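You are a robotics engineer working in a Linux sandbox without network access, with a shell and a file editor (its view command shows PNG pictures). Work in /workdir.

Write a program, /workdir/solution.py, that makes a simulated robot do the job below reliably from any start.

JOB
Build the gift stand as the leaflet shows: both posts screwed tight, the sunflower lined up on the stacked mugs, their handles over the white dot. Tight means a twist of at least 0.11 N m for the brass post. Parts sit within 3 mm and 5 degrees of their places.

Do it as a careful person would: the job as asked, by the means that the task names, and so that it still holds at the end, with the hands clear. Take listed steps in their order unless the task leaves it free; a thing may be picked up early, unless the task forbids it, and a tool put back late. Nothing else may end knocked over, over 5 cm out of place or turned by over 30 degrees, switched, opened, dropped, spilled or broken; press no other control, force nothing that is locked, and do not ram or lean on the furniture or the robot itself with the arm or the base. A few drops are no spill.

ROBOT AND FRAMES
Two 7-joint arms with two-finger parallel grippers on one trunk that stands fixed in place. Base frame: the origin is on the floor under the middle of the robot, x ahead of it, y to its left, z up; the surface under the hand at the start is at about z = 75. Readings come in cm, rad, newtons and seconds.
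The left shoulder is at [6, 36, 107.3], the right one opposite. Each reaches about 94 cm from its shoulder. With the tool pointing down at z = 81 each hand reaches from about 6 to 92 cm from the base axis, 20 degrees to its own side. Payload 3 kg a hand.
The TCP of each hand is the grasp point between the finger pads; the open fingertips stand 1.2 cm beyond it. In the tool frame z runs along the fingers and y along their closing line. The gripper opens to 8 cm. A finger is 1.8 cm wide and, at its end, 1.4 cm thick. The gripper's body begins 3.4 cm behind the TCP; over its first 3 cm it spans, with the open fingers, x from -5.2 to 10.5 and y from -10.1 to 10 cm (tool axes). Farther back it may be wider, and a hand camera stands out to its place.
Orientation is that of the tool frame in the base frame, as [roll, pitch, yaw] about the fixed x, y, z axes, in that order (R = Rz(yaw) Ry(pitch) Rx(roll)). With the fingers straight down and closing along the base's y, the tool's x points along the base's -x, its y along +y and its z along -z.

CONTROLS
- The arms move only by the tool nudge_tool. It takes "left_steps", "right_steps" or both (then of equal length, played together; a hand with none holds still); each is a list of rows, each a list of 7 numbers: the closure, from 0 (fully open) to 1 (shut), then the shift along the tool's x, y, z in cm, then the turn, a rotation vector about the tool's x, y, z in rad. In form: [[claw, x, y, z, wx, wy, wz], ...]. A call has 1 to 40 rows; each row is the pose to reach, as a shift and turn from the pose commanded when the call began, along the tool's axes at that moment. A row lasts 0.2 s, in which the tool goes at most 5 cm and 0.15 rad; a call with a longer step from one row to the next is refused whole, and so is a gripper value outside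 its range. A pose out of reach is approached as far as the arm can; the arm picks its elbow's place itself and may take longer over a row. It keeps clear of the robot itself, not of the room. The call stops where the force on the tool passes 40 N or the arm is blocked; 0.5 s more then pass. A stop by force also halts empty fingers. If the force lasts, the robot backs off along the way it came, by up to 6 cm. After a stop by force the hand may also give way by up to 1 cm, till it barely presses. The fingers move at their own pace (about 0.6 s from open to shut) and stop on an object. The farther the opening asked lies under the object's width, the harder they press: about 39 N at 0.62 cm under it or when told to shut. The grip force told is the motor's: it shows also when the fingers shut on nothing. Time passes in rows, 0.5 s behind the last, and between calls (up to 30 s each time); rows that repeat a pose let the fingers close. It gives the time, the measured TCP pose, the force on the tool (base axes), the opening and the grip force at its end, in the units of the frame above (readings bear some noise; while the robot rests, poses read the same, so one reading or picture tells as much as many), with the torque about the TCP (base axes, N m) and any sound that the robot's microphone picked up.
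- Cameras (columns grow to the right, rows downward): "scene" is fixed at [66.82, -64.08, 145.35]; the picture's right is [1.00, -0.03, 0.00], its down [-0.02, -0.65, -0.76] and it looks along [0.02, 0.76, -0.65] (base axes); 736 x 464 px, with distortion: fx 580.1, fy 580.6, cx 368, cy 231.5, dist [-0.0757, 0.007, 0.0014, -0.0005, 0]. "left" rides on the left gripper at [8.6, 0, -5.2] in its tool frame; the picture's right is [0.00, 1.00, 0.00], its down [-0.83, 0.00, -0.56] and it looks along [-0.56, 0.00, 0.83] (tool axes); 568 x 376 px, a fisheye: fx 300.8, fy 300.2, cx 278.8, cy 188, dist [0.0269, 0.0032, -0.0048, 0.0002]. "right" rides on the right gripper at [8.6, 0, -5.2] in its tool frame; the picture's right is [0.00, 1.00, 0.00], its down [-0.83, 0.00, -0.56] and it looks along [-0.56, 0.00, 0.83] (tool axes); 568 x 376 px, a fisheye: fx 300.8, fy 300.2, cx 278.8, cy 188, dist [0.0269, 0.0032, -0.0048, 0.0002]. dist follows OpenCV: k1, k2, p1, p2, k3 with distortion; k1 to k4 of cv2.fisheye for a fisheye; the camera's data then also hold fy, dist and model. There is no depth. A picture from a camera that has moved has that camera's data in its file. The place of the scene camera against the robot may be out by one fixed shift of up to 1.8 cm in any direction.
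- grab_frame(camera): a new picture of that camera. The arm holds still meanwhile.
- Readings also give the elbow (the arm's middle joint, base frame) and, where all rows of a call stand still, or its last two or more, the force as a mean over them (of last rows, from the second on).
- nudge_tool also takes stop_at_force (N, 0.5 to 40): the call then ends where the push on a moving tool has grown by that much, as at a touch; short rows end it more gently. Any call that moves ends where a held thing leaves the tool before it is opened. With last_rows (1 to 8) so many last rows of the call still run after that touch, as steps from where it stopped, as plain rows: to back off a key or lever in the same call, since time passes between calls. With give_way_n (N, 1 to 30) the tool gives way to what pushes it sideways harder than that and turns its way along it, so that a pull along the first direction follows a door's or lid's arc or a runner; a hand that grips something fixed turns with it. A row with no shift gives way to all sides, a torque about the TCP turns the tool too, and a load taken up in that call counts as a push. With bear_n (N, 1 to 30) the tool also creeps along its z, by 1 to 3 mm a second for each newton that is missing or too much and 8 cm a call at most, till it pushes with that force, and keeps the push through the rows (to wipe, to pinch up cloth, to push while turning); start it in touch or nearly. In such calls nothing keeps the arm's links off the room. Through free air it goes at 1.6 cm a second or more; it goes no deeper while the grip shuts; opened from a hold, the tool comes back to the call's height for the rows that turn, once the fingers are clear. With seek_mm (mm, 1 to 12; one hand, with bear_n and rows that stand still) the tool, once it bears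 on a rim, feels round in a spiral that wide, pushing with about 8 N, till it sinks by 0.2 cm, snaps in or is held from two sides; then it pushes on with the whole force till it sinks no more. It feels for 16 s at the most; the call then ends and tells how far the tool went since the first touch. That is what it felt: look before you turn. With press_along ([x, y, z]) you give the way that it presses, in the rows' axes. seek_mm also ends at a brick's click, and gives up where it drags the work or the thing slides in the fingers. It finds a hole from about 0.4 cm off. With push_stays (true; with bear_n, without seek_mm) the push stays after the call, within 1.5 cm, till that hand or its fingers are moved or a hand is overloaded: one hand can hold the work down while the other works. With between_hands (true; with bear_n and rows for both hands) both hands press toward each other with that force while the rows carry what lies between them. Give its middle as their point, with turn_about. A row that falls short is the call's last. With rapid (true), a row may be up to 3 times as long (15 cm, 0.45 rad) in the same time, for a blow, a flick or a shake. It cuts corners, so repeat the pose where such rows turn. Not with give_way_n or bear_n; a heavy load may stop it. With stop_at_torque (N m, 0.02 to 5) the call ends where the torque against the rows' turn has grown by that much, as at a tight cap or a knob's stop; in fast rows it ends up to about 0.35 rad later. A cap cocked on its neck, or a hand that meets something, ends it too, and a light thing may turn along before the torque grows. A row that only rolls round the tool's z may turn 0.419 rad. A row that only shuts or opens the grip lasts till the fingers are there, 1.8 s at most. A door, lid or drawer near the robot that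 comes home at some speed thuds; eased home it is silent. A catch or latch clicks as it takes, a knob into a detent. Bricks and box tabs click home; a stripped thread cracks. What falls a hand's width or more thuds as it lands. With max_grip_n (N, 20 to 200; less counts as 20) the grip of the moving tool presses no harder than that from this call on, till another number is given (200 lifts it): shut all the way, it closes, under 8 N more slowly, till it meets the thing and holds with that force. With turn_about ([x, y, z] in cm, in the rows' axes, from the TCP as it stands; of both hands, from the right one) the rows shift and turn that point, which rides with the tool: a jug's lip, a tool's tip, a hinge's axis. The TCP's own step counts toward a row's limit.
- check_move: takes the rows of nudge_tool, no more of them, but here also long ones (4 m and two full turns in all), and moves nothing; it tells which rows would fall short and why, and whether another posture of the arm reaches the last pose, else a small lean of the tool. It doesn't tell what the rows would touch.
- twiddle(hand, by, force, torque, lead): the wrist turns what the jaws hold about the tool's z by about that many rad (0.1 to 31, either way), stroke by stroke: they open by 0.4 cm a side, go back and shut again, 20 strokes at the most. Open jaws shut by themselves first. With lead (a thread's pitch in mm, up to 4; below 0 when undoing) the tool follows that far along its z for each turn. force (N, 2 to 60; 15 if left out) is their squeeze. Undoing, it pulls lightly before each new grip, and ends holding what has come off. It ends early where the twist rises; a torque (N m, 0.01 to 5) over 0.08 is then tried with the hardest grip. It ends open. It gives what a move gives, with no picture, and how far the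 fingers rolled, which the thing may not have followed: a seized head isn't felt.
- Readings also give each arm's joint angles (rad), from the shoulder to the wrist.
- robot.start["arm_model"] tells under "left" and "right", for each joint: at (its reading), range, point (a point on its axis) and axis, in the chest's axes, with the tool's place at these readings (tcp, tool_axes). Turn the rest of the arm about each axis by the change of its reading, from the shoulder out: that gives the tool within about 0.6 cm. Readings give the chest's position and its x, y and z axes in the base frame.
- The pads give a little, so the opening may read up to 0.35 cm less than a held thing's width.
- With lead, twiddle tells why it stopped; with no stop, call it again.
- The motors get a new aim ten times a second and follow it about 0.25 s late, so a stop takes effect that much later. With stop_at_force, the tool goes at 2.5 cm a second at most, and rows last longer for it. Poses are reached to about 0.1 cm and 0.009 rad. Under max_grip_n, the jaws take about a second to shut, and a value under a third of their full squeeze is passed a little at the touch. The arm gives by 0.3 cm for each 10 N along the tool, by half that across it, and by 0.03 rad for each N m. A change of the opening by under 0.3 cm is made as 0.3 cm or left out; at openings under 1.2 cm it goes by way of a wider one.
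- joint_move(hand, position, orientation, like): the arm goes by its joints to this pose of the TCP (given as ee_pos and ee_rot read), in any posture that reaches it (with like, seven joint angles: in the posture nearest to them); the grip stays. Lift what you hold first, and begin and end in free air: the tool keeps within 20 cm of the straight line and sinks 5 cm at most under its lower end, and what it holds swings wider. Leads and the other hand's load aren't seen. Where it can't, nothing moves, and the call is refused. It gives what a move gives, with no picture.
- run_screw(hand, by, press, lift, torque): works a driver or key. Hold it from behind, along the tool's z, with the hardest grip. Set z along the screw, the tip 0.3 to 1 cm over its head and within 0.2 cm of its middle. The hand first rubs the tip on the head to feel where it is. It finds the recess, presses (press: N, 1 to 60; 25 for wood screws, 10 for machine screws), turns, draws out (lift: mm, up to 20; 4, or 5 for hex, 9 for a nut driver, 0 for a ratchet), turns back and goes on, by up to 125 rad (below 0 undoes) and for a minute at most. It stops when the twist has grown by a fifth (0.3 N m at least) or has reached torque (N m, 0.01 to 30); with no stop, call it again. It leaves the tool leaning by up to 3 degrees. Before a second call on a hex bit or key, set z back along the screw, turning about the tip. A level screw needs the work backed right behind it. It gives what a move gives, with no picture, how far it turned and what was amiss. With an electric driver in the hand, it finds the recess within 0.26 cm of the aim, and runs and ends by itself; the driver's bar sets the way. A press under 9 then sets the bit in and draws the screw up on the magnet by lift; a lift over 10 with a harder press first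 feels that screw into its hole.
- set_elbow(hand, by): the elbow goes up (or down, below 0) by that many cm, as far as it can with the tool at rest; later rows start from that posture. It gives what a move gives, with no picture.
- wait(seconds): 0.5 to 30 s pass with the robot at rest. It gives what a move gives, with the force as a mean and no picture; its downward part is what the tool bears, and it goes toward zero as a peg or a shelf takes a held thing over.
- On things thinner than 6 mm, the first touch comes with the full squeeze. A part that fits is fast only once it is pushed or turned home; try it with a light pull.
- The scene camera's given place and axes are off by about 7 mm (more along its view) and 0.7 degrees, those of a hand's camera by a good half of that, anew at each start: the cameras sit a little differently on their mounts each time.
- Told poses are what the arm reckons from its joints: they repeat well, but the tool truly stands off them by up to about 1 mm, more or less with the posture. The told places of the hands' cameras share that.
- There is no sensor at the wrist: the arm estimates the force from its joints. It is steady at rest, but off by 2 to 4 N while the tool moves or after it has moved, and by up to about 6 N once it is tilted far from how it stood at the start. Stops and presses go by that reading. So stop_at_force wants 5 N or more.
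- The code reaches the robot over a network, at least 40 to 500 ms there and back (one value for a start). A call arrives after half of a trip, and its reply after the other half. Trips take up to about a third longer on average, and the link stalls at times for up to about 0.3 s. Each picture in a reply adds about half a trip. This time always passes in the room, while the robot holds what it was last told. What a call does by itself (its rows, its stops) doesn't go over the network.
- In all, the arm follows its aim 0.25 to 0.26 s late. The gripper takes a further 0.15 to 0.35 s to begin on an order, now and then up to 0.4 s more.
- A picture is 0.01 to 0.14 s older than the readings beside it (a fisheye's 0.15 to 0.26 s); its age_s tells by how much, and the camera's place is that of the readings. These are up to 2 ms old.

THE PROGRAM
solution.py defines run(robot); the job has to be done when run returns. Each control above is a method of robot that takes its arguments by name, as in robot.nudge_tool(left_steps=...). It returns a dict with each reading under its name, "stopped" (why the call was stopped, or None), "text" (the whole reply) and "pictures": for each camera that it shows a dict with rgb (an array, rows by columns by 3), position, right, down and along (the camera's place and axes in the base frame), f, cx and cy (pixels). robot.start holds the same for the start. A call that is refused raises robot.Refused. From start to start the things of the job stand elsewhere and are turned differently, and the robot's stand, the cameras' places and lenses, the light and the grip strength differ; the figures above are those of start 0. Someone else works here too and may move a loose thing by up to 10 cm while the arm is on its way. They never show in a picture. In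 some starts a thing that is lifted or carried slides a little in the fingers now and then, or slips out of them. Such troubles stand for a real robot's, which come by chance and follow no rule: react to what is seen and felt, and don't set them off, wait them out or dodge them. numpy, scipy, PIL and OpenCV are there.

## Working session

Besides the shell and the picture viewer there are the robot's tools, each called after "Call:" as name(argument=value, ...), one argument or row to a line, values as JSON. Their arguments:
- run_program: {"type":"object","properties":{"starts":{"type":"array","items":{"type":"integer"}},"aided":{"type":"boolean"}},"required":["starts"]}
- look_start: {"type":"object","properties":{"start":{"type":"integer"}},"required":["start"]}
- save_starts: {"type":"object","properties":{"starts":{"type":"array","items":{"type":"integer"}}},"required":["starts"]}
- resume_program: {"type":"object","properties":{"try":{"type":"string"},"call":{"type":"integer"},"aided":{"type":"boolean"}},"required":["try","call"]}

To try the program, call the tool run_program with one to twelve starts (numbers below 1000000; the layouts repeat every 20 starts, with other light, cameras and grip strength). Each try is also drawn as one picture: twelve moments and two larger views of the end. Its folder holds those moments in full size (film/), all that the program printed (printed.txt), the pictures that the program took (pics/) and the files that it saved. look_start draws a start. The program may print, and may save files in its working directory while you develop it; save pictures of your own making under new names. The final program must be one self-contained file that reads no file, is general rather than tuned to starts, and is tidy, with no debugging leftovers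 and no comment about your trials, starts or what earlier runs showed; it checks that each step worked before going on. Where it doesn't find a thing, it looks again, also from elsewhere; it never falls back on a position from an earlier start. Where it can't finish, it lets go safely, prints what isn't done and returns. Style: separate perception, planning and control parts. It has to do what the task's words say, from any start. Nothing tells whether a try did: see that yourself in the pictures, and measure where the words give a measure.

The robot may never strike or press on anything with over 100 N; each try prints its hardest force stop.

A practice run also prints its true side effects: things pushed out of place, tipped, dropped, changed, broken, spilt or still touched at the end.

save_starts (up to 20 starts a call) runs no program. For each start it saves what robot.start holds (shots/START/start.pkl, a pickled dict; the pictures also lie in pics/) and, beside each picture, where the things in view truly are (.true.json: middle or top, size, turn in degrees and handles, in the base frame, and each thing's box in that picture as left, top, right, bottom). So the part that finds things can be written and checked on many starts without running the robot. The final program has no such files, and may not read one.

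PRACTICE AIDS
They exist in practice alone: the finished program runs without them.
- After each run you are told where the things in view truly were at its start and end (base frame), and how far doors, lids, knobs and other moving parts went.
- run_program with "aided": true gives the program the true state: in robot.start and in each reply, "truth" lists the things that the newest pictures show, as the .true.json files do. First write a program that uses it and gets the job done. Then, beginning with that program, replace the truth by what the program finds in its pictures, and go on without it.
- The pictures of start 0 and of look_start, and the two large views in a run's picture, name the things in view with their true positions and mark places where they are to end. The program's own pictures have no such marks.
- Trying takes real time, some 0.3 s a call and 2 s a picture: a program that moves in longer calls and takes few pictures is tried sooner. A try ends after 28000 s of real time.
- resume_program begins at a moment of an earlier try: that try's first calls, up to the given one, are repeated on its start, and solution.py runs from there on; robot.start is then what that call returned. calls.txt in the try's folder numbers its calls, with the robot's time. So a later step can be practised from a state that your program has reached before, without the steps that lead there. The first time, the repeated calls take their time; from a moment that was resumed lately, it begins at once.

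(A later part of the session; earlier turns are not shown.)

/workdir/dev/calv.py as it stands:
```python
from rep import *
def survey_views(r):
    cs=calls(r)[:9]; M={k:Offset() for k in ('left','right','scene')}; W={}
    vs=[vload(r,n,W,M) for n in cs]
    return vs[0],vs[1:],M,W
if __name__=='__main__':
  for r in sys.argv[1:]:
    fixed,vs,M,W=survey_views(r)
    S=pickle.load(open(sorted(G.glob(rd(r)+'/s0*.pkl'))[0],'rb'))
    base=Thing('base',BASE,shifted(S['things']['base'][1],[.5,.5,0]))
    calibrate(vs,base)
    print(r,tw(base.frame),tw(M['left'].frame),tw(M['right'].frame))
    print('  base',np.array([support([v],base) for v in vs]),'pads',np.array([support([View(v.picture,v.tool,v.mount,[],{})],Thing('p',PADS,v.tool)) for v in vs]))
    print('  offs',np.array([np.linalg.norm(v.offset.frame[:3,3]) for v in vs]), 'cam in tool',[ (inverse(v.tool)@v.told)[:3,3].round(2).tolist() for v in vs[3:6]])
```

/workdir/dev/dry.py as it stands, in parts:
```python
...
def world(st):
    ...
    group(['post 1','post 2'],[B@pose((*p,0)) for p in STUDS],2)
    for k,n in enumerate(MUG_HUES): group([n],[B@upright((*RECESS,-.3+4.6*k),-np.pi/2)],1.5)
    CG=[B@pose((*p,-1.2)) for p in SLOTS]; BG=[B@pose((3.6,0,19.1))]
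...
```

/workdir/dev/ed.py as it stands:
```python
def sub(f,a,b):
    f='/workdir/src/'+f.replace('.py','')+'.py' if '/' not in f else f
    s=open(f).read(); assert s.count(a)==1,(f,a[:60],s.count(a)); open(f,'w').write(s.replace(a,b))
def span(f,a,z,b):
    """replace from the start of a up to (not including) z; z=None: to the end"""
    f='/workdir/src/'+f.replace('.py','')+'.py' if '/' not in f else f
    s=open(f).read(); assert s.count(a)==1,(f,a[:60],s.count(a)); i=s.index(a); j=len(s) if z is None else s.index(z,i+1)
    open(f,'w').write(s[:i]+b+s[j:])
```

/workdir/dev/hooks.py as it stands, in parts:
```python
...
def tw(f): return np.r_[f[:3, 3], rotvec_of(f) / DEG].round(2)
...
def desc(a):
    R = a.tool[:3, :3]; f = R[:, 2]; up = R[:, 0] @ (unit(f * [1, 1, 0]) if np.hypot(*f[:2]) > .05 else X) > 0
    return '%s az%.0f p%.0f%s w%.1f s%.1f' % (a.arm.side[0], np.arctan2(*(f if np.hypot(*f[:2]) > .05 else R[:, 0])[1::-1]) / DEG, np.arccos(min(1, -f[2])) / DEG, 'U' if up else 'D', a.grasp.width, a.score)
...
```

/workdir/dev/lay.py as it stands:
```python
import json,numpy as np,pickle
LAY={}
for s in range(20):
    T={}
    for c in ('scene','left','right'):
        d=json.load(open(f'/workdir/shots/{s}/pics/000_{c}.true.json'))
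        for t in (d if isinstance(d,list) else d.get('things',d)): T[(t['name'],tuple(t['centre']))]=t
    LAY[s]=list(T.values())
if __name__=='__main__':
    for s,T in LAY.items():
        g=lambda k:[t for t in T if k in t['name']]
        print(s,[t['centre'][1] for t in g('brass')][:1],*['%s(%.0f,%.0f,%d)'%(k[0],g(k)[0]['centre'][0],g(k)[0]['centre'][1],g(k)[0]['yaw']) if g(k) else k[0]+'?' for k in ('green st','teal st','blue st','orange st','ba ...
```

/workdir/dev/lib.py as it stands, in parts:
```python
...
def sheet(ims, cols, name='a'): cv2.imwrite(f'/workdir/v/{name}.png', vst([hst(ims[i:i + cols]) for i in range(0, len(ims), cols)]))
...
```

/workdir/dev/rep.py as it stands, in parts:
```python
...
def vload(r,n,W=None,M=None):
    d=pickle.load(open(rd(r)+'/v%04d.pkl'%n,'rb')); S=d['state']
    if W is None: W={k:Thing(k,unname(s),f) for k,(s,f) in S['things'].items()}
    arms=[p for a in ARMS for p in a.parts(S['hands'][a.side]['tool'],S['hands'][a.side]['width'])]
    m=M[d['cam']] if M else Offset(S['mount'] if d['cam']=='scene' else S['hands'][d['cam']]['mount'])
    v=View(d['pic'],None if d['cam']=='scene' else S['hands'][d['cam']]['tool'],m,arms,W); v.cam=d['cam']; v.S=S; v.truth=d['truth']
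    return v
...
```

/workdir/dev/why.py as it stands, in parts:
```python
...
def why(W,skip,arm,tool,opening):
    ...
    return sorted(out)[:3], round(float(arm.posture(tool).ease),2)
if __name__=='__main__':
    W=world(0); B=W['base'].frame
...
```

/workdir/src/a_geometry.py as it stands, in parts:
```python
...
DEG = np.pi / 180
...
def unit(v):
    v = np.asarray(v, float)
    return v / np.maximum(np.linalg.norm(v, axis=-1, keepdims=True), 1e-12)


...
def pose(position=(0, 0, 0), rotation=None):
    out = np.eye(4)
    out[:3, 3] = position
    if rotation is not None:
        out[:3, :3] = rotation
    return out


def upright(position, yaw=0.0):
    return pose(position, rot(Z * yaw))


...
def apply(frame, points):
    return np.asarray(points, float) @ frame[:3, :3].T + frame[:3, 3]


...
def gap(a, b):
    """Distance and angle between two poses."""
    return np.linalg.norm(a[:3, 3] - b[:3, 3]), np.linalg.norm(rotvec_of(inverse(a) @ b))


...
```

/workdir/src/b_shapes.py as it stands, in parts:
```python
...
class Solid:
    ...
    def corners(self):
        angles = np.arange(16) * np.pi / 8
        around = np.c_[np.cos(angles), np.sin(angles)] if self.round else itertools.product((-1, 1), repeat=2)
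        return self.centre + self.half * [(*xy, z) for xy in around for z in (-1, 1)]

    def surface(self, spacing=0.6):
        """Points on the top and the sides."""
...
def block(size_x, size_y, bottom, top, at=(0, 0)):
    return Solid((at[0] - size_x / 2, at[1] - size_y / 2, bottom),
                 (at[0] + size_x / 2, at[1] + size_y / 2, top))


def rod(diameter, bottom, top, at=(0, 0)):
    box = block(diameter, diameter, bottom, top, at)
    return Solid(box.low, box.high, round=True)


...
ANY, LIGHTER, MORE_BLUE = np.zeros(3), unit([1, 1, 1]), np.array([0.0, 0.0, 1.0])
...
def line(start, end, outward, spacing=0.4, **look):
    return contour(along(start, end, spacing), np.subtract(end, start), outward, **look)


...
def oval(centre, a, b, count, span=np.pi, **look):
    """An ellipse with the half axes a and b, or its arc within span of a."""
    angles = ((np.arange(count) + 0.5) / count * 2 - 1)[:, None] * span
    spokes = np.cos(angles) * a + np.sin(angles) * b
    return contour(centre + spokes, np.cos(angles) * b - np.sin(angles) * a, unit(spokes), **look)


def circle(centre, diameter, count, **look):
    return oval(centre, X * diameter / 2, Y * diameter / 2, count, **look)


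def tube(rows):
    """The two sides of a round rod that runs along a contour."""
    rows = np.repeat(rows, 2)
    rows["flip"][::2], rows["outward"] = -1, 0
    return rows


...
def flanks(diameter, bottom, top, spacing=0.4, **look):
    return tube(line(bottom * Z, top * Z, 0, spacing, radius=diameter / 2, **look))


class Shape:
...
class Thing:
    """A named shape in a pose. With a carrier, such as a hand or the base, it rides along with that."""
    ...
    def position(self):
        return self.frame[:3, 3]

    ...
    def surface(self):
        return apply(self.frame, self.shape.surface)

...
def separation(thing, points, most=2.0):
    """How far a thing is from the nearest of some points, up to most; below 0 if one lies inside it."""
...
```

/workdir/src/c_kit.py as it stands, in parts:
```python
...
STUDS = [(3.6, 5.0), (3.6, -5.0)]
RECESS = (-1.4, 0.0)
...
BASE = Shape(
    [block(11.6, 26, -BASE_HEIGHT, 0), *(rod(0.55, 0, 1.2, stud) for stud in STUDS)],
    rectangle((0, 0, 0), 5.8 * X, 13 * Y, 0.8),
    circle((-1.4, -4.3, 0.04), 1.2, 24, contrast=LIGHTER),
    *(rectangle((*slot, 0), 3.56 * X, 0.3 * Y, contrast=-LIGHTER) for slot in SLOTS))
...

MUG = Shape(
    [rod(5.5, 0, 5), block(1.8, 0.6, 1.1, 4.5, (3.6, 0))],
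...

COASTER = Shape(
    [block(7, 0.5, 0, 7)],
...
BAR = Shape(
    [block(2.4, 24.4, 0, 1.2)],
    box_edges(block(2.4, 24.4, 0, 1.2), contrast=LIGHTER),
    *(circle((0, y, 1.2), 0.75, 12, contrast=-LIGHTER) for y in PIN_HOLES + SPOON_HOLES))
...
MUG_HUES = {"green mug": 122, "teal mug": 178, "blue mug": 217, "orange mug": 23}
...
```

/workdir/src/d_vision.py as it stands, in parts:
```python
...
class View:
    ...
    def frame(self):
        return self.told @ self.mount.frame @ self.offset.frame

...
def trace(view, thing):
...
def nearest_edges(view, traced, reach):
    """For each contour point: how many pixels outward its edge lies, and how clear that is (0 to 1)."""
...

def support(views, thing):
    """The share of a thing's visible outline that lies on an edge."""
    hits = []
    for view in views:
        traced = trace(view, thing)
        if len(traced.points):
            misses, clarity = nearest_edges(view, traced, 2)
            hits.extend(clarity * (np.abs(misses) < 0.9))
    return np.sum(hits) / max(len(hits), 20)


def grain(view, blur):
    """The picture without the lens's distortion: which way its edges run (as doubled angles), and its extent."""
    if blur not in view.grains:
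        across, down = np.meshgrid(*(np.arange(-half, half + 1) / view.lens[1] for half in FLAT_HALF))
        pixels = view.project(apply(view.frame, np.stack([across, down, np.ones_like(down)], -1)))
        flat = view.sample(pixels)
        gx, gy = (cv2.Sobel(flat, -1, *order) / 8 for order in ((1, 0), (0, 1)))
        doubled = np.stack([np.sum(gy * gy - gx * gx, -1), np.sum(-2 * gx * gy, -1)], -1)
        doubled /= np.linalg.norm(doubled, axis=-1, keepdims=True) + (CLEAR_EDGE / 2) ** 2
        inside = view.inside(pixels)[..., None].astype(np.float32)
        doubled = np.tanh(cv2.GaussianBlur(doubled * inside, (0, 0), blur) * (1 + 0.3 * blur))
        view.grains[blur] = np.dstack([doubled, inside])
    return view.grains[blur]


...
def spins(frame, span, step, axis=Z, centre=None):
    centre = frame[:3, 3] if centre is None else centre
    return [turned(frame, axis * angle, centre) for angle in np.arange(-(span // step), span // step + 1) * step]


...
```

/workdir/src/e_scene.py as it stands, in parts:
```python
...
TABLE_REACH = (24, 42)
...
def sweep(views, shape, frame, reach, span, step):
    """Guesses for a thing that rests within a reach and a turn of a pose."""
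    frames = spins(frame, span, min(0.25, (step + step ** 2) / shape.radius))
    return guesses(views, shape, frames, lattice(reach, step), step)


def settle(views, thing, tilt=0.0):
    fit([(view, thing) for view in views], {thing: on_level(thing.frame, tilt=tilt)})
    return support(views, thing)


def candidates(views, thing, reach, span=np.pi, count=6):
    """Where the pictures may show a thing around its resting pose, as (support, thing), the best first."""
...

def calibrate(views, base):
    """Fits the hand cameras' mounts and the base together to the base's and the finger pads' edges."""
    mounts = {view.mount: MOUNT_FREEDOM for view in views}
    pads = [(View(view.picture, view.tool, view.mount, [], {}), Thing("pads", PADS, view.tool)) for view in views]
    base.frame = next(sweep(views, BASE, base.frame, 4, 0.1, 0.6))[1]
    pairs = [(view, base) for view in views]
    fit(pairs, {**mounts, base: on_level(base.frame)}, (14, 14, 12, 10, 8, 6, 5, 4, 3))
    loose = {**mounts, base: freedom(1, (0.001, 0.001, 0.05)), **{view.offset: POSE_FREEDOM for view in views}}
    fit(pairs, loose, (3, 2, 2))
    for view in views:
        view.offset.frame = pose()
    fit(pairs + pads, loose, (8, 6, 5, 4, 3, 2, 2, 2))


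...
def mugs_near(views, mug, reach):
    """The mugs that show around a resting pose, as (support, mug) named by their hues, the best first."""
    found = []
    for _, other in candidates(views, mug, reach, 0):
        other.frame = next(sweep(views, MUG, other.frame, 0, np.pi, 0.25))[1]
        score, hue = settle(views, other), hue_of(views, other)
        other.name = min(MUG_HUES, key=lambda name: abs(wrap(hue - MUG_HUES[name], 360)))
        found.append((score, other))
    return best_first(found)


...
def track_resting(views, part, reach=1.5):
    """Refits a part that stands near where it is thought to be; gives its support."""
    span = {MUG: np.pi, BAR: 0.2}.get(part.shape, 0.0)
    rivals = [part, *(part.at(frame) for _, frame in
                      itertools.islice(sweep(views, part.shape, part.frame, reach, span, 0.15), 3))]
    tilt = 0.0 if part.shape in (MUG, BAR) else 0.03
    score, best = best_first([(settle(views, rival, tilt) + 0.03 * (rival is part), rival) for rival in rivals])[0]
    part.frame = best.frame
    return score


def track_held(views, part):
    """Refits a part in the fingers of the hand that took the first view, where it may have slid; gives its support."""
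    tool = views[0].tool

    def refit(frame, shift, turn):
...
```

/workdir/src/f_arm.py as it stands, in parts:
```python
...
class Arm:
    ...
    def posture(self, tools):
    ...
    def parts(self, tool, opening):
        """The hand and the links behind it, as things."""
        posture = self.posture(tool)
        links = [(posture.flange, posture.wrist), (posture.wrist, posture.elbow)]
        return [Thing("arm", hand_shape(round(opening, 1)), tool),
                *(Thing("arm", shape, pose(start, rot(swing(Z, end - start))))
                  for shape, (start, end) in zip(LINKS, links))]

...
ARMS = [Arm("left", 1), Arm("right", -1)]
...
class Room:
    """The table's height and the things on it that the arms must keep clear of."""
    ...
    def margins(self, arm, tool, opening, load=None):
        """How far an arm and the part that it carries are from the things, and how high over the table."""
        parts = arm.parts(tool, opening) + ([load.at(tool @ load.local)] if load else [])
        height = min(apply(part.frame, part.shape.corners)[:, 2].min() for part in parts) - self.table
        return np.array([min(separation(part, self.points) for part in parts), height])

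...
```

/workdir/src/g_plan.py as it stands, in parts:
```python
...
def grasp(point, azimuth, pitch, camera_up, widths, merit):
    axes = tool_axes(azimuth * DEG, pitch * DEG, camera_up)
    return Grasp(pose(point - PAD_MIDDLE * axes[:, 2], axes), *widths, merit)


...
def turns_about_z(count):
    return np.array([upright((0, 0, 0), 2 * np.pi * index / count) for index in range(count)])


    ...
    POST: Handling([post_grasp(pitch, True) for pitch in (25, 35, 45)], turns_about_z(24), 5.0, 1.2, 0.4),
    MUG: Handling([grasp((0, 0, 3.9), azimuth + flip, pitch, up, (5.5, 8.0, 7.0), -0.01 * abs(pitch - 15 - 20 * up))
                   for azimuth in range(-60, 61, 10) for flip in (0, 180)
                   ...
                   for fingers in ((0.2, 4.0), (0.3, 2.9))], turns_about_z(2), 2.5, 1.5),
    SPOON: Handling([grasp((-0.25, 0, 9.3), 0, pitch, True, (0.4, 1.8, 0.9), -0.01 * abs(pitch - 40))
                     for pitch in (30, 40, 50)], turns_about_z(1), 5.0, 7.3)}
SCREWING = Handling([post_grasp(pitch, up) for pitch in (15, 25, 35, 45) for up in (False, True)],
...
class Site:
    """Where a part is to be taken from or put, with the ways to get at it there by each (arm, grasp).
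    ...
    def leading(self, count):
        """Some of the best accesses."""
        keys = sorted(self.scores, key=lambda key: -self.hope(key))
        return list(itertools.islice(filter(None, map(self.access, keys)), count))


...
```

View /workdir/v/a.png

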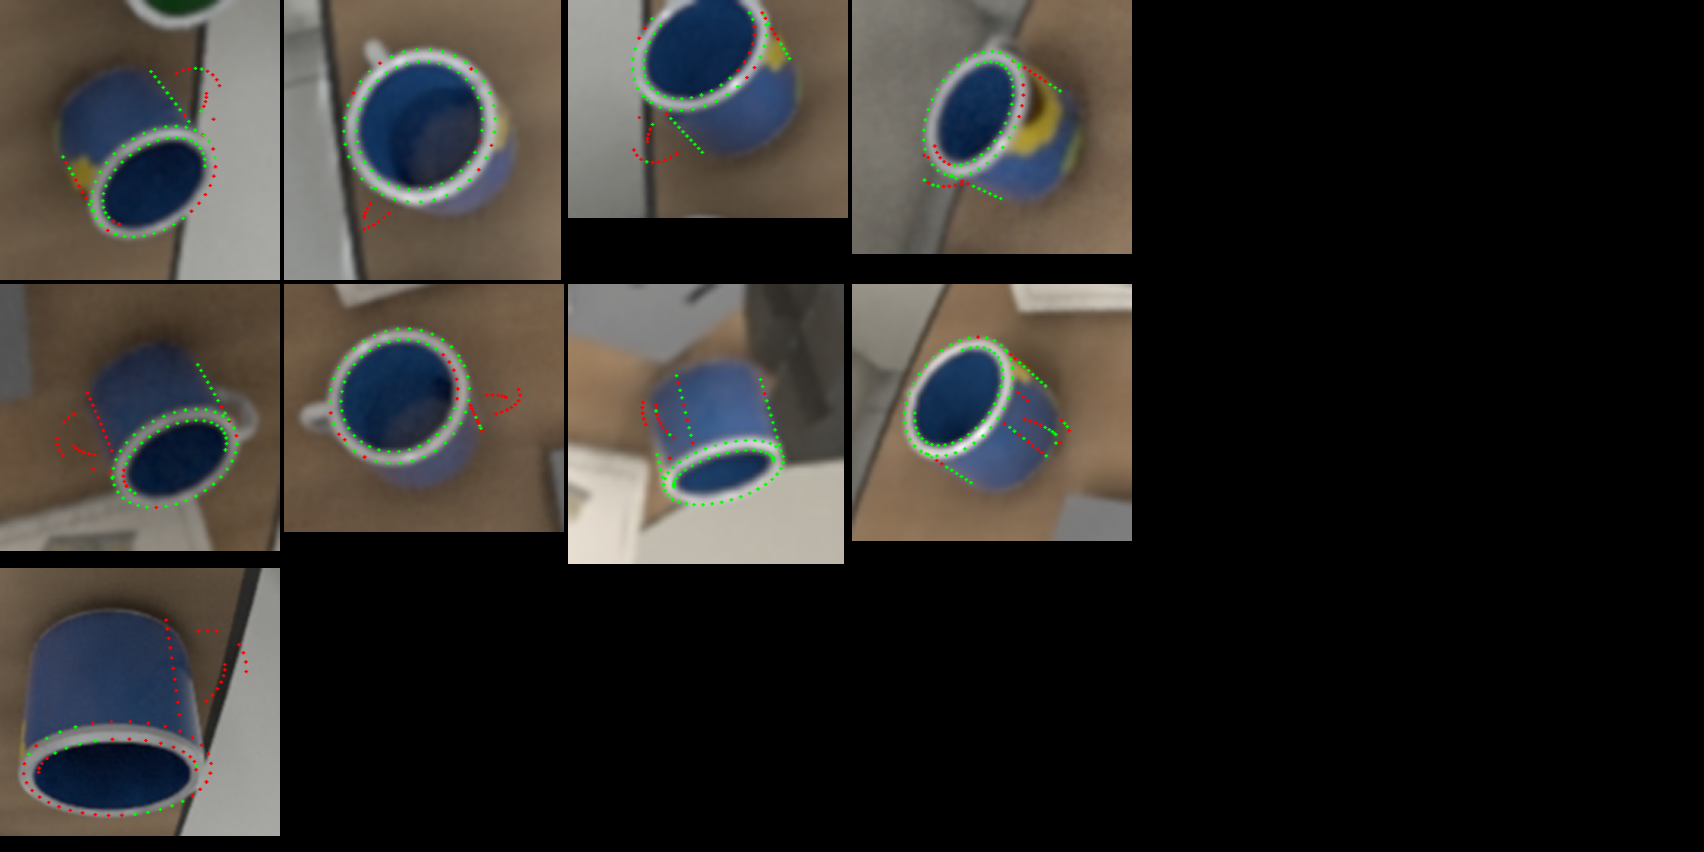

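```bash
cd /workdir && cat > /tmp/e.py <<'E'
from ed import *
span('c_kit','MUG = Shape(','COASTER = Shape(','''HANDLE = Shape(
    [rod(5.5, 0, 5), block(1.8, 0.6, 1.1, 4.5, (3.6, 0))],
    tube(oval((2.75, 0, 2.83), 1.52 * X, 1.4 * Z, 14, 1.25, radius=0.3)))
MUG = Shape(
    HANDLE.solids,
    tube(circle((0, 0, 5), 5.09, 36, radius=0.22, contrast=LIGHTER)),
    HANDLE.outline,
    flanks(5.5, 0.6, 4.5),
    *(line((2.66, y, 0.6), (2.66, y, 4.5), unit([-0.2, y, 0]), face=unit([2.66, y, 0])) for y in (0.72, -0.72)))

''')
span('d_vision','def support(views, thing):','def grain(','''def hits(views, thing, reach=2):
    """For each visible point of a thing's outline: how surely it lies on an edge."""
    found = [np.zeros(0)]
    for view in views:
        traced = trace(view, thing)
        if len(traced.points):
            misses, clarity = nearest_edges(view, traced, reach)
            found.append(clarity * (np.abs(misses) < 0.45 * reach))
    return np.concatenate(found)


def support(views, thing):
    """The share of a thing's visible outline that lies on an edge."""
    found = hits(views, thing)
    return found.sum() / max(len(found), 20)


''')
sub('e_scene','''def calibrate(''','''def find_handle(views, mug):
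    """Turns a mug about its axis if its handle shows better elsewhere; a handle that should show and doesn't counts against."""
    def evidence(frame):
        return np.sum(hits(views, Thing(mug.name, HANDLE, frame), 3) - 0.55)

    frames = spins(mug.frame, np.pi, 0.05, mug.frame[:3, 2])
    mug.frame = max(frames, key=lambda frame: evidence(frame) + 2 * (gap(frame, mug.frame)[1] < 0.01))


def calibrate(''')
sub('e_scene','''    for _, other in candidates(views, mug, reach, 0):
        other.frame = next(sweep(views, MUG, other.frame, 0, np.pi, 0.25))[1]
''','''    for score, other in candidates(views, mug, reach, 0):
        if score > 0.3:
            find_handle(views, other)
''')
sub('e_scene','''    span = {MUG: np.pi, BAR: 0.2}.get(part.shape, 0.0)
''','''    span = 0.2 * (part.shape is BAR)
''')
sub('e_scene','''    part.frame = best.frame
    return score


def track_held''','''    part.frame = best.frame
    if part.shape is MUG:
        find_handle(views, part)
        score = settle(views, part)
    return score


def track_held''')
E
./py /tmp/e.py; cat dev/surv.py; cat > /tmp/a.py <<'E'
from calv import *
for r in ('022_start0','022_start2'):
    fixed,vs,M,W=survey_views(r)
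    base=Thing('base',BASE,upright((82,3.2,77))); calibrate(vs,base); W['base']=base; t=time.time()
    for s,m in mugs_near(vs,Thing('mug',MUG,upright((76,0,base.position[2]-2))),TABLE_REACH): print('%.2f'%s,m.name,tw(m.frame)[[0,1,5]],end='; ')
    print(time.time()-t)
v=vload('021_start0',89); m=v.things['blue mug']; print(track_resting([v],m),tw(m.frame))
E
./py /tmp/a.py
```

```text
from data import *
for r in list(RUNS)[1:][int(sys.argv[1])::2]:
    D=raw(r); M={'l':Offset(),'r':Offset()}; W={}; t0=time.time()
    st=int(rdir(r).split('start')[1].strip('/')); S=pickle.load(open(f'shots/{st}/start.pkl','rb'))
    sv=View(S['pictures']['scene'],Offset(),[],W); out=[r]
    def rep(n,c,k=2): out.append('%s %s %s'%(n,' '.join('%.2f'%x[0] for x in c[:k]),tw(c[0][1].frame)[[0,1,5]].round(1)))
    c=candidates([sv],Thing('base',BASE,upright(TABLE_GUESS+2*Z)),TABLE_REACH); base=c[0][1]; rep('scene',c)
    V=[View(d,M[n[0]],[],W) for n,d in D.items() if n[1]!='0']; tools=[tool_of(v) for v in V]
    for v,t in zip(V,tools): v.arms=[Thing('hand',hand_shape(8),t)]
    calibrate(V,tools,base); W['base']=base; rep('base',[(min(support([v],base) for v in V),base)])
    T=TABLE_GUESS*[1,1,0]+(base.position[2]-2)*Z
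    for n,(sh,pn,ps,pl) in RACKS.items():
        c=candidates(V,Thing(n,Shape(sh.solids,sh.outline,*(moved(ps.outline[::3],pose(p)) for p in pl)),upright(T)),TABLE_REACH,np.pi/2); rep(n[:4],c); W[n]=Thing(n,sh,c[0][1].frame)
        for i,p in enumerate(pl): W[pn+str(i)]=Thing(pn+str(i),ps,W[n].frame@pose(p))
        out.append(str(np.round([settle(V,W[pn+str(i)],.03) for i in range(len(pl))],1)))
    c=candidates(V,Thing('mug',MUG,upright(T)),TABLE_REACH,0)
    for _,t in c: t.frame=next(sweep(V,MUG,t.frame,0,np.pi,.25))[1]
    c=best_first([(settle(V,t),t) for _,t in c]); out.append(str(np.round([x[0] for x in c[3:5]],2))); W.update({'m%d'%i:c[i][1] for i in range(4)})
    c=best_first(candidates(V,Thing('bar',BAR,upright(T)),TABLE_REACH,np.pi/2)+candidates(V,Thing('bar',BAR,upright(T+1.2*Z)),TABLE_REACH,np.pi/2)); rep('bar',c); W['bar']=c[0][1]
    rep('rest',candidates(V,Thing('rest',BAR_REST,upright(T)),TABLE_REACH))
    rep('leaf',candidates(V,Thing('l',LEAFLET,pose(base.position+[18,0,-2],rot(Y*LEAFLET_LEAN))),(10,20),.35))
    print(' | '.join(out),round(time.time()-t0))
0.91 orange mug [  67.6    23.86 -113.15]; 0.90 green mug [ 78.82  27.19 169.03]; 0.90 blue mug [88.85 26.19 25.13]; 0.86 teal mug [ 65.08  10.54 -80.48]; 0.26 orange mug [97.38 -7.96  5.56]; 0.20 orange mug [ 70.65 -34.22   5.01]; 15.664999961853027
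0.94 blue mug [90.31 21.93 82.42]; 0.93 orange mug [ 62.1   21.55 -31.84]; 0.88 green mug [  75.51   26.35 -100.68]; 0.88 teal mug [ 65.26   9.82 -95.47]; 0.17 orange mug [ 77.61 -30.12   1.08]; 0.14 orange mug [ 64.33 -30.18  -2.89]; 15.399388790130615
0.8935727017866987 [ 88.99  26.07  75.02   0.     0.   -49.61]
```

```bash
cd /workdir && cat > /tmp/e.py <<'E'
from ed import *
sub('g_plan','''[grasp((-0.25, 0, 9.3), 0, pitch, True, (0.4, 1.8, 0.9), -0.01 * abs(pitch - 40))
                     for pitch in (30, 40, 50)], turns_about_z(1), 5.0, 7.3)}''','''[grasp((-0.25, 0, 9.3), 0, pitch, up, (0.4, 1.8, 0.9), -0.01 * abs(pitch - 25) - 0.2 * up)
                     for up, pitches in ((True, (22, 32)), (False, (15, 25, 35))) for pitch in pitches],
                    turns_about_z(1), 5.0, 7.3)}''')
sub('g_plan','''(5.5, 8.0, 7.0), -0.01 * abs(pitch - 15 - 20 * up))''','''(5.5, 8.0, 7.0), 0.3 * (up - 1) - 0.01 * abs(pitch - 15 - 20 * up))''')
E
./py /tmp/e.py; sed -i 's/-.3+4.6\*k/-.5+4.5*k/' dev/dry.py; (./py dev/dry.py 0 1 3 4 5 6 7 8 9 10 > /tmp/d1 & ./py dev/dry.py 11 12 13 14 15 16 17 18 19 > /tmp/d2; wait); cat /tmp/d1 /tmp/d2 | sed -E 's/post 1.*(green.*)/\1/; s/(green|teal|blue|orange|c[1-4])\[[^]]* (1\.[5-9]|2\.[0-9]) > [^]]* (1\.[5-9]|2\.[0-9])\]; //g; s/ az/ /g'; ./py -c "
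from lay import LAY
for k in (1,10,15,16): print(k,[(t['centre'],t['yaw']) for t in LAY[k] if 'bamboo' in t['name'] or 'mug' in t['name']])"
```

```text
0 7 blue STAGE[l 35 p30U 2.4 > l -65 p30U 2.4 @[ 86.  25. -75.]]; bar[l -90 p40U 2.1 > l -83 p40U 1.7]; s1[r 0 p25D 1.8 > r 0 p25D 2.2]; s4[r 0 p25D 1.8 > r 0 p25D 1.4]; s2[l 0 p25D 2.3 > l 0 p25D 2.5]; s3[l 0 p25D 2.3 > l 0 p25D 1.5]
1 33 blue STAGE[l -50 p42U 2.4 > l -70 p42U 2.4 @[64. 14. 90.]]; bar FAIL(0,5); bar FAIL(0,5); s3[l 0 p35D 1.9 > l 0 p35D 2.0]; s2[l 0 p35D 1.9 > l 0 p35D 1.4]; s1[l 0 p25D 2.3 > l 0 p25D 2.5]; s4[l 0 p25D 2.3 > l 0 p25D 1.5]
3 7 teal STAGE[l -158 p30U 2.4 > l -105 p30U 2.4 @[  64.   11. -105.]]; bar[l -90 p40U 2.1 > l -83 p40U 1.7]; s1[r 0 p25D 1.8 > r 0 p25D 2.2]; s4[r 0 p25D 1.8 > r 0 p25D 1.4]; s2[l 0 p25D 2.3 > l 0 p25D 2.5]; s3[l 0 p25D 2.3 > l 0 p25D 1.5]
4 5 blue STAGE[l -57 p42U 2.4 > l -50 p42U 2.1 @[63. 11. 90.]]; bar[l -90 p40U 2.1 > l -83 p40U 1.7]; s1[r 0 p25D 1.8 > r 0 p25D 2.2]; s4[r 0 p25D 1.8 > r 0 p25D 1.4]; s2[l 0 p25D 2.3 > l 0 p25D 2.5]; s3[l 0 p25D 2.3 > l 0 p25D 1.5]
5 10 teal STAGE[r -36 p15U 2.3 > r 130 p15U 2.3 @[ 62.   9. 180.]]; blue STAGE[l -15 p30U 2.3 > l 120 p30U 1.7 @[ 62.   9. -60.]]; bar[l -90 p40U 2.1 > l -83 p40U 1.7]; s1[r 0 p25D 1.8 > r 0 p25D 2.2]; s4[r 0 p25D 1.8 > r 0 p25D 1.4]; s2[l 0 p25D 2.3 > l 0 p25D 2.5]; s3[l 0 p25D 2.3 > l 0 p25D 1.5]
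6 5 blue FAIL(0,5); bar[l -89 p40U 2.1 > l -83 p40U 1.7]; s1[r 0 p25D 1.8 > r 0 p25D 2.2]; s4[r 0 p25D 1.8 > r 0 p25D 1.4]; s2[l 0 p25D 2.3 > l 0 p25D 2.5]; s3[l 0 p25D 2.3 > l 0 p25D 1.5]
7 10 blue STAGE[l 7 p30U 2.3 > l -60 p30U 2.4 @[82. 32. 90.]]; bar[l -91 p15U 2.1 > l -69 p16U 1.8]; s3[l 0 p25D 2.3 > l 0 p25D 1.9]; s2[l 0 p35D 1.8 > l 0 p35D 1.5]; s1[l 0 p15D 2.4 > l 0 p15D 2.4]; s4[l 0 p25D 2.3 > l 0 p25D 1.5]
8 6 bar[l -86 p30U 2.2 > l -80 p31U 1.8]; s3[l 0 p35D 1.9 > l 0 p35D 2.0]; s2[l 0 p35D 1.9 > l 0 p35D 1.4]; s1[l 0 p25D 2.3 > l 0 p25D 2.5]; s4[l 0 p25D 2.3 > l 0 p25D 1.5]
9 7 blue STAGE[l 6 p42U 2.0 > l -80 p42U 2.4 @[ 64.  11. 120.]]; bar[l -90 p40U 2.1 > l -83 p40U 1.7]; s1[r 0 p25D 1.8 > r 0 p25D 2.2]; s4[r 0 p25D 1.8 > r 0 p25D 1.4]; s2[l 0 p25D 2.3 > l 0 p25D 2.5]; s3[l 0 p25D 2.3 > l 0 p25D 1.5]
10 10 bar STAGE[r -171 p15U 1.2 > r 30 p15U 2.4 @[ 69.  17. 120.]]; bar[l 30 p40U 2.1 > l -83 p40U 1.7]; s1[r 0 p25D 1.8 > r 0 p25D 2.2]; s4[r 0 p25D 1.8 > r 0 p25D 1.4]; s2[l 0 p25D 2.3 > l 0 p25D 2.5]; s3[l 0 p25D 2.3 > l 0 p25D 1.5]
11 39 blue STAGE[l 12 p42U 2.0 > l 85 p42U 2.4 @[  79.   34. -105.]]; bar[l -93 p40U 1.2 > l -83 p40U 1.7]; s3[l 0 p25D 2.3 > l 0 p25D 1.9]; s2[l 0 p35D 1.8 > l 0 p35D 1.5]; s1[l 0 p15D 2.4 > l 0 p15D 2.4]; s4[l 0 p25D 2.3 > l 0 p25D 1.5]
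12 13 bar STAGE[l 92 p0D 2.3 > l 60 p0U 2.3 @[ 64.  17. 150.]]; bar[l 60 p40U 2.1 > l -83 p40U 1.7]; s1[r 0 p25D 1.8 > r 0 p25D 2.2]; s4[r 0 p25D 1.8 > r 0 p25D 1.4]; s2[l 0 p25D 2.3 > l 0 p25D 2.5]; s3[l 0 p25D 2.3 > l 0 p25D 1.5]
13 10 teal[l -138 p0D 0.9 > l 90 p0D 1.9]; blue STAGE[l 43 p42U 2.1 > l -140 p42U 2.4 @[  61.   13. -150.]]; bar[l -90 p40U 2.1 > l -83 p40U 1.7]; s3[l 0 p35D 1.9 > l 0 p35D 2.0]; s2[l 0 p35D 1.9 > l 0 p35D 1.4]; s1[l 0 p25D 2.3 > l 0 p25D 2.5]; s4[l 0 p25D 2.3 > l 0 p25D 1.5]
14 11 teal STAGE[r -59 p15U 2.3 > r 145 p15U 2.3 @[  61.   14. -165.]]; blue STAGE[l -10 p30U 2.2 > l -65 p30U 2.4 @[ 86.  29. -15.]]; bar[l -90 p40U 2.1 > l -83 p40U 1.7]; s3[l 0 p35D 1.9 > l 0 p35D 2.0]; s2[l 0 p35D 1.9 > l 0 p35D 1.4]; s1[l 0 p25D 2.3 > l 0 p25D 2.5]; s4[l 0 p25D 2.3 > l 0 p25D 1.5]
15 30 blue STAGE[l 7 p42U 2.1 > l -60 p42U 2.4 @[71. 23. 90.]]; bar FAIL(0,5); bar FAIL(0,5); s1[r 0 p25D 1.8 > r 0 p25D 2.2]; s4[r 0 p25D 1.8 > r 0 p25D 1.4]; s2[l 0 p25D 2.3 > l 0 p25D 2.5]; s3[l 0 p25D 2.3 > l 0 p25D 1.5]
16 16 blue FAIL(0,5); bar STAGE[r 172 p15U 1.5 > r 45 p15U 2.4 @[ 68.  16. 135.]]; bar[l 45 p40U 2.1 > l -83 p40U 1.7]; s1[r 0 p25D 1.8 > r 0 p25D 2.2]; s4[r 0 p25D 1.8 > r 0 p25D 1.4]; s2[l 0 p25D 2.3 > l 0 p25D 2.5]; s3[l 0 p25D 2.3 > l 0 p25D 1.5]
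17 5 bar[l -90 p40U 2.1 > l -83 p40U 1.7]; s1[r 0 p25D 1.8 > r 0 p25D 2.2]; s4[r 0 p25D 1.8 > r 0 p25D 1.4]; s2[l 0 p25D 2.3 > l 0 p25D 2.5]; s3[l 0 p25D 2.3 > l 0 p25D 1.5]
18 6 bar[l -86 p40U 2.1 > l -83 p40U 1.7]; s1[r 0 p25D 1.8 > r 0 p25D 2.2]; s4[r 0 p25D 1.8 > r 0 p25D 1.4]; s2[l 0 p25D 2.3 > l 0 p25D 2.5]; s3[l 0 p25D 2.3 > l 0 p25D 1.5]
19 18 teal STAGE[l 64 p15U 2.3 > l -125 p15U 2.3 @[  61.    8. -135.]]; blue STAGE[l -17 p42U 1.4 > l -105 p42U 2.4 @[  71.   21. -105.]]; bar STAGE[l 97 p0D 2.3 > l 15 p0U 2.3 @[ 66.  21. 105.]]; bar[l 15 p40U 2.0 > l -83 p40U 1.7]; s1[r 0 p25D 1.8 > r 0 p25D 2.2]; s4[r 0 p25D 1.8 > r 0 p25D 1.4]; s2[l 0 p25D 2.3 > l 0 p25D 2.5]; s3[l 0 p25D 2.3 > l 0 p25D 1.5]
1 [([78.0, 28.1, 77.5], -113.0), ([61.9, 15.1, 77.5], 140.0), ([89.4, 30.3, 77.5], 110.0), ([67.1, 27.1, 77.5], 91.0), ([75.2, -7.4, 75.6], 179.0)]
10 [([75.9, 23.9, 77.5], -55.0), ([61.5, 6.6, 77.5], 164.0), ([90.2, 22.3, 77.5], -108.0), ([65.7, 17.0, 77.5], -9.0), ([77.5, -22.8, 75.6], -171.0)]
15 [([77.7, 23.4, 77.5], -47.0), ([65.0, 13.2, 77.5], -41.0), ([92.2, 23.7, 77.5], 157.0), ([60.5, 27.8, 77.5], 60.0), ([70.1, -12.1, 75.6], 1.0)]
16 [([75.0, 23.3, 77.5], -52.0), ([60.8, 11.0, 77.5], 28.0), ([94.5, 20.3, 77.5], 88.0), ([70.9, 13.6, 77.5], -9.0), ([77.9, -22.6, 75.6], 172.0)]
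```

Call:
look_start(
  start=15,
)

```text
time_s: 0.0
left_ee_pos: [51.71, 20.32, 102.8]
left_ee_rot: [-3.142, -0.002, 3.138]
left_force: [0.0, 0.0, 0.0]
left_wrist_torque: [0.0, 0.0, 0.0]
left_grip_width: 7.99
left_grasp_force: 0.1
left_joint angles: [0.241, -0.14, 0.087, 2.347, 0.016, 0.935, 0.316]
left_elbow: [9.51, 34.41, 139.7]
right_ee_pos: [59.41, -20.93, 101.25]
right_ee_rot: [3.138, 0.002, 3.14]
right_force: [0.0, 0.0, 0.0]
right_wrist_torque: [0.0, 0.0, 0.0]
right_grip_width: 7.99
right_grasp_force: 0.0
right_joint angles: [0.178, 0.084, 0.099, 2.122, -0.007, 0.934, 0.281]
right_elbow: [16.49, -33.3, 138.1]
chest position: [-0.0, 0.01, 107.31]
chest axes: [[1.0, 0.0, 0.0], [0.0, 1.0, 0.0], [0.0, 0.0, 1.0]]
pictures: runs/025_start15/pics/000_scene.png, runs/025_start15/pics/000_right.png, runs/025_start15/pics/000_left.png
```

View /workdir/runs/025_start15/pics/000_scene.png

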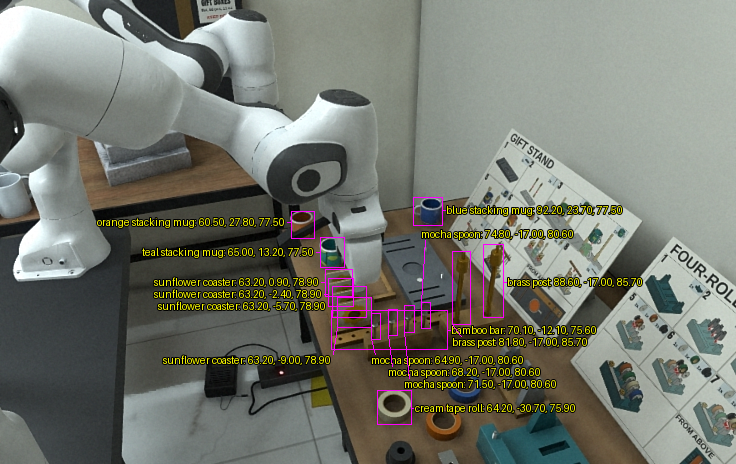

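```bash
cd /workdir && cat dev/why.py; cat > dev/top.py <<'E'
# top.py layouts... : plan views
from dry import *
def plan(W,extra=(),s=9):
    im=np.full((72*s,50*s,3),255,np.uint8); P=lambda p:np.int32(np.c_[(p[:,0]-52)*s,(40-p[:,1])*s])
    for t in list(W.values())+list(extra):
        for so in t.shape.solids: cv2.polylines(im,[cv2.convexHull(P(apply(t.frame,so.corners())))],True,(0,0,255) if t in extra else (255,0,0) if t.name=='bar' else (0,0,0),1,cv2.LINE_AA)
        if 'mug' in t.name: cv2.putText(im,t.name[0],tuple(P(t.position[None])[0].tolist()),0,.5,(0,128,0))
    for x in range(60,101,10): cv2.putText(im,str(x),((x-52)*s-8,12),0,.4,(0,0,200))
    for y in range(-30,40,10): cv2.putText(im,str(y),(0,(40-y)*s+4),0,.4,(0,0,200))
    return im
if __name__=='__main__': sheet([plan(world(int(k))) for k in sys.argv[1:]],4)
E
./py dev/top.py 1 15 6 16
```

```text
from dry import *
def why(W,skip,arm,tool,opening):
    out=[]
    for k,part in enumerate(arm.parts(tool,opening)):
        for j,s in enumerate(part.shape.solids):
            sh=Thing('x',Shape([s]),part.frame)
            for n,t in W.items():
                if n!=skip:
                    d=separation(sh,t.surface(),1.0)
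                    if d<.6: out.append((round(d,2),k,j,n))
    return sorted(out)[:3], round(float(arm.posture(tool).ease),2)
if __name__=='__main__':
    W=world(0); B=W['base'].frame
    for i,p in enumerate(STUDS): W['post %d'%(i+1)].frame=B@pose((*p,0))
    for k,n in enumerate(MUG_HUES): W[n].frame=B@upright((*RECESS,-.3+4.6*k),-np.pi/2)
    for x in (0,-1.4,-2.7):
      for p in (15,25,35,45,55):
        g=grasp((x,0,6.2),0,p,True,(.5,1.5,1),0)
        print('pick',x,p,why(W,'coaster 1',ARMS[1],W['coaster 1'].frame@g.tool,1.5), 'put',why(W,'coaster 1',ARMS[1],B@pose((*SLOTS[1],-1.2))@g.tool,1.0))
```

View /workdir/v/a.png

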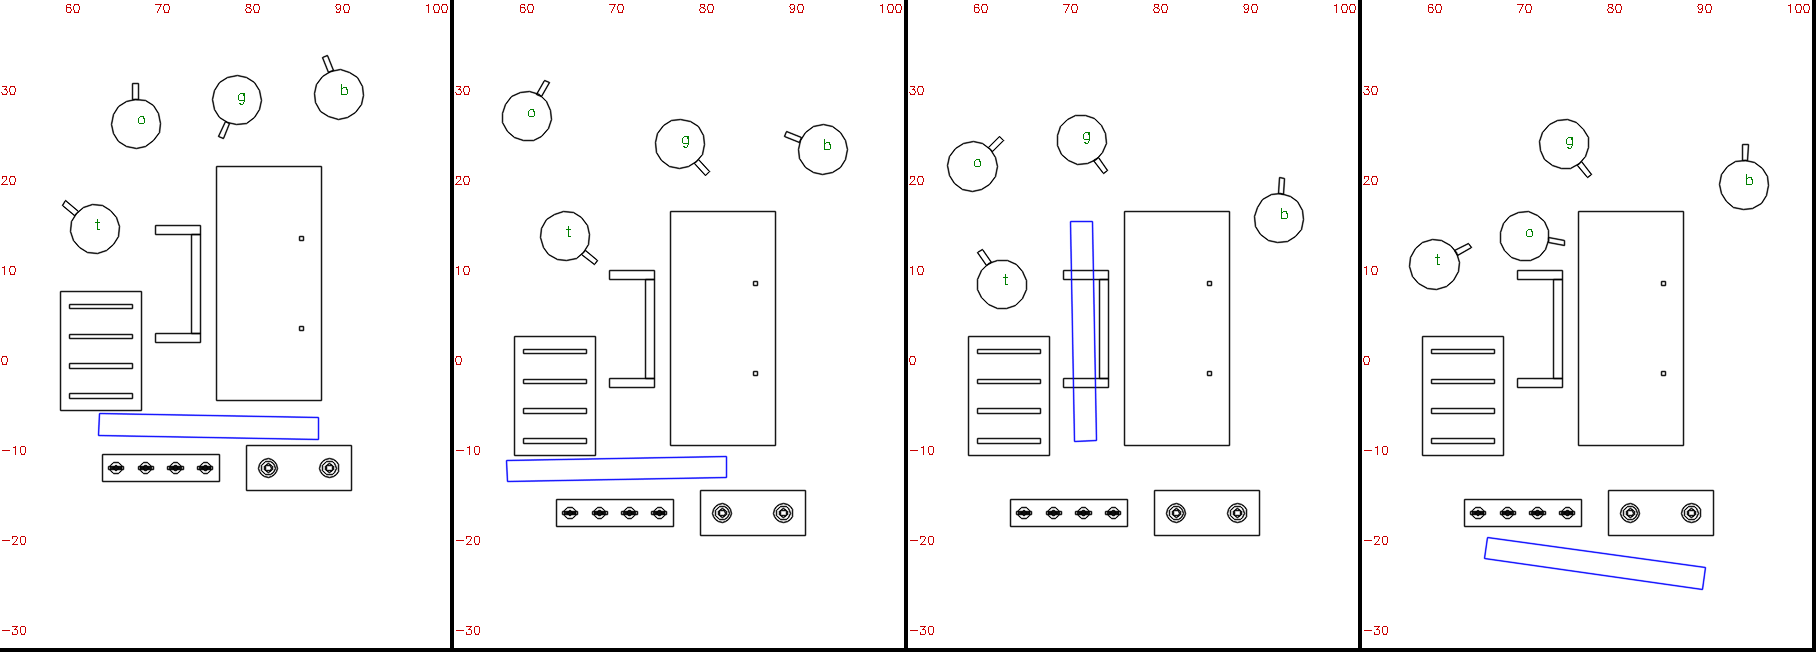

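```bash
cd /workdir && cat > /tmp/a.py <<'E'
from why import *
for st in (6,16):
    W=world(st); B=W['base'].frame; m=W['blue mug']
    s=Site(Room(75,[t for k,t in W.items() if k!='blue mug']),m,True); print(st,'before posts',[desc(a) for a in s.leading(5)],len(s.scores))
    for i,p in enumerate(STUDS): W['post %d'%(i+1)].frame=B@pose((*p,0))
    for k,n in enumerate(list(MUG_HUES)[:2]): W[n].frame=B@upright((*RECESS,-.5+4.5*k),-np.pi/2)
    for az in (-30,-40,-50,30,40):
        for p in (42,52,60):
            g=grasp((0,0,3.9),az,p,True,(5.5,8,7),0); t=pose(m.position)@g.tool
            po=ARMS[0].posture(t)
            print(az,p,why(W,'blue mug',ARMS[0],t,8),'roll %.0f'%(po.roll/DEG),'own %.2f'%separation(ARMS[0].parts(t,8)[0],m.surface()),'h %.1f'%Room(75,[]).margins(ARMS[0],t,8)[1])
E
./py /tmp/a.py
```

```text
6 before posts [] 0
-30 42 ([(-0.49, 0, 8, 'post 1'), (-0.49, 0, 9, 'post 1'), (-0.27, 0, 10, 'post 1')], -0.53) roll 221 own -0.04 h 2.6
-30 52 ([(-0.49, 0, 8, 'post 1'), (-0.45, 0, 9, 'post 1')], -0.26) roll -96 own -0.18 h 2.6
-30 60 ([(-0.45, 0, 8, 'post 1'), (-0.08, 0, 9, 'post 1')], -0.53) roll -64 own -0.18 h 1.8
-40 42 ([(-0.02, 0, 8, 'post 1'), (0.17, 0, 9, 'post 1')], -0.29) roll -126 own 0.52 h 2.6
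-40 52 ([(0.32, 0, 8, 'post 1')], -0.06) roll -99 own 0.21 h 2.6
-40 60 ([], -0.13) roll -76 own 0.18 h 1.8
-50 42 ([], -0.47) roll -113 own 0.99 h 2.6
-50 52 ([], -0.21) roll -99 own 0.57 h 2.6
-50 60 ([], -0.12) roll -86 own 0.37 h 1.8
30 42 ([(-2.53, 0, 14, 'post 1'), (-2.09, 1, 0, 'post 1'), (-0.69, 0, 10, 'post 1')], -0.74) roll 107 own 0.87 h 2.6
30 52 ([(-1.82, 0, 14, 'post 1'), (-1.53, 0, 10, 'post 1'), (-0.31, 1, 0, 'post 1')], -0.49) roll 94 own 0.81 h 2.6
30 60 ([(-2.21, 1, 0, 'teal mug'), (-2.0, 0, 10, 'post 1'), (-1.95, 0, 14, 'teal mug')], -0.4) roll 84 own 0.72 h 1.8
40 42 ([(-3.88, 0, 14, 'post 1'), (-3.14, 1, 0, 'post 1'), (-0.53, 0, 10, 'post 1')], -1.3) roll 98 own 0.99 h 2.6
40 52 ([(-2.59, 0, 14, 'post 1'), (-1.34, 0, 10, 'post 1'), (-0.84, 0, 14, 'teal mug')], -1.11) roll 88 own 0.81 h 2.6
40 60 ([(-3.1, 0, 14, 'teal mug'), (-2.28, 1, 0, 'teal mug'), (-1.79, 0, 10, 'post 1')], -1.06) roll 80 own 0.72 h 1.8
16 before posts [] 0
-30 42 ([], -0.58) roll 222 own 0.07 h 2.6
-30 52 ([], -0.07) roll -112 own -0.11 h 2.6
-30 60 ([], -0.05) roll -96 own -0.11 h 1.8
-40 42 ([], -0.38) roll -122 own 0.64 h 2.6
-40 52 ([], -0.15) roll -106 own 0.33 h 2.6
-40 60 ([], -0.09) roll -90 own 0.27 h 1.8
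-50 42 ([], -0.74) roll -111 own 0.99 h 2.6
-50 52 ([], -0.49) roll -97 own 0.49 h 2.6
-50 60 ([], -0.39) roll -85 own 0.28 h 1.8
30 42 ([(-0.55, 0, 14, 'post 1'), (-0.44, 1, 0, 'post 1')], -0.8) roll 109 own 0.73 h 2.6
30 52 ([(0.05, 0, 14, 'post 1'), (0.28, 1, 0, 'post 1')], -0.54) roll 96 own 0.72 h 2.6
30 60 ([(0.01, 0, 11, 'base'), (0.06, 0, 14, 'post 1'), (0.18, 1, 0, 'post 1')], -0.45) roll 85 own 0.72 h 1.8
40 42 ([(-2.92, 0, 14, 'post 1'), (-2.58, 1, 0, 'post 1')], -1.32) roll 100 own 0.99 h 2.6
40 52 ([(-2.45, 1, 0, 'post 1'), (-2.34, 0, 14, 'post 1'), (0.51, 1, 0, 'teal mug')], -1.11) roll 89 own 0.81 h 2.6
40 60 ([(-2.34, 0, 14, 'post 1'), (-2.18, 1, 0, 'teal mug'), (-1.52, 1, 0, 'post 1')], -1.04) roll 81 own 0.72 h 1.8
```

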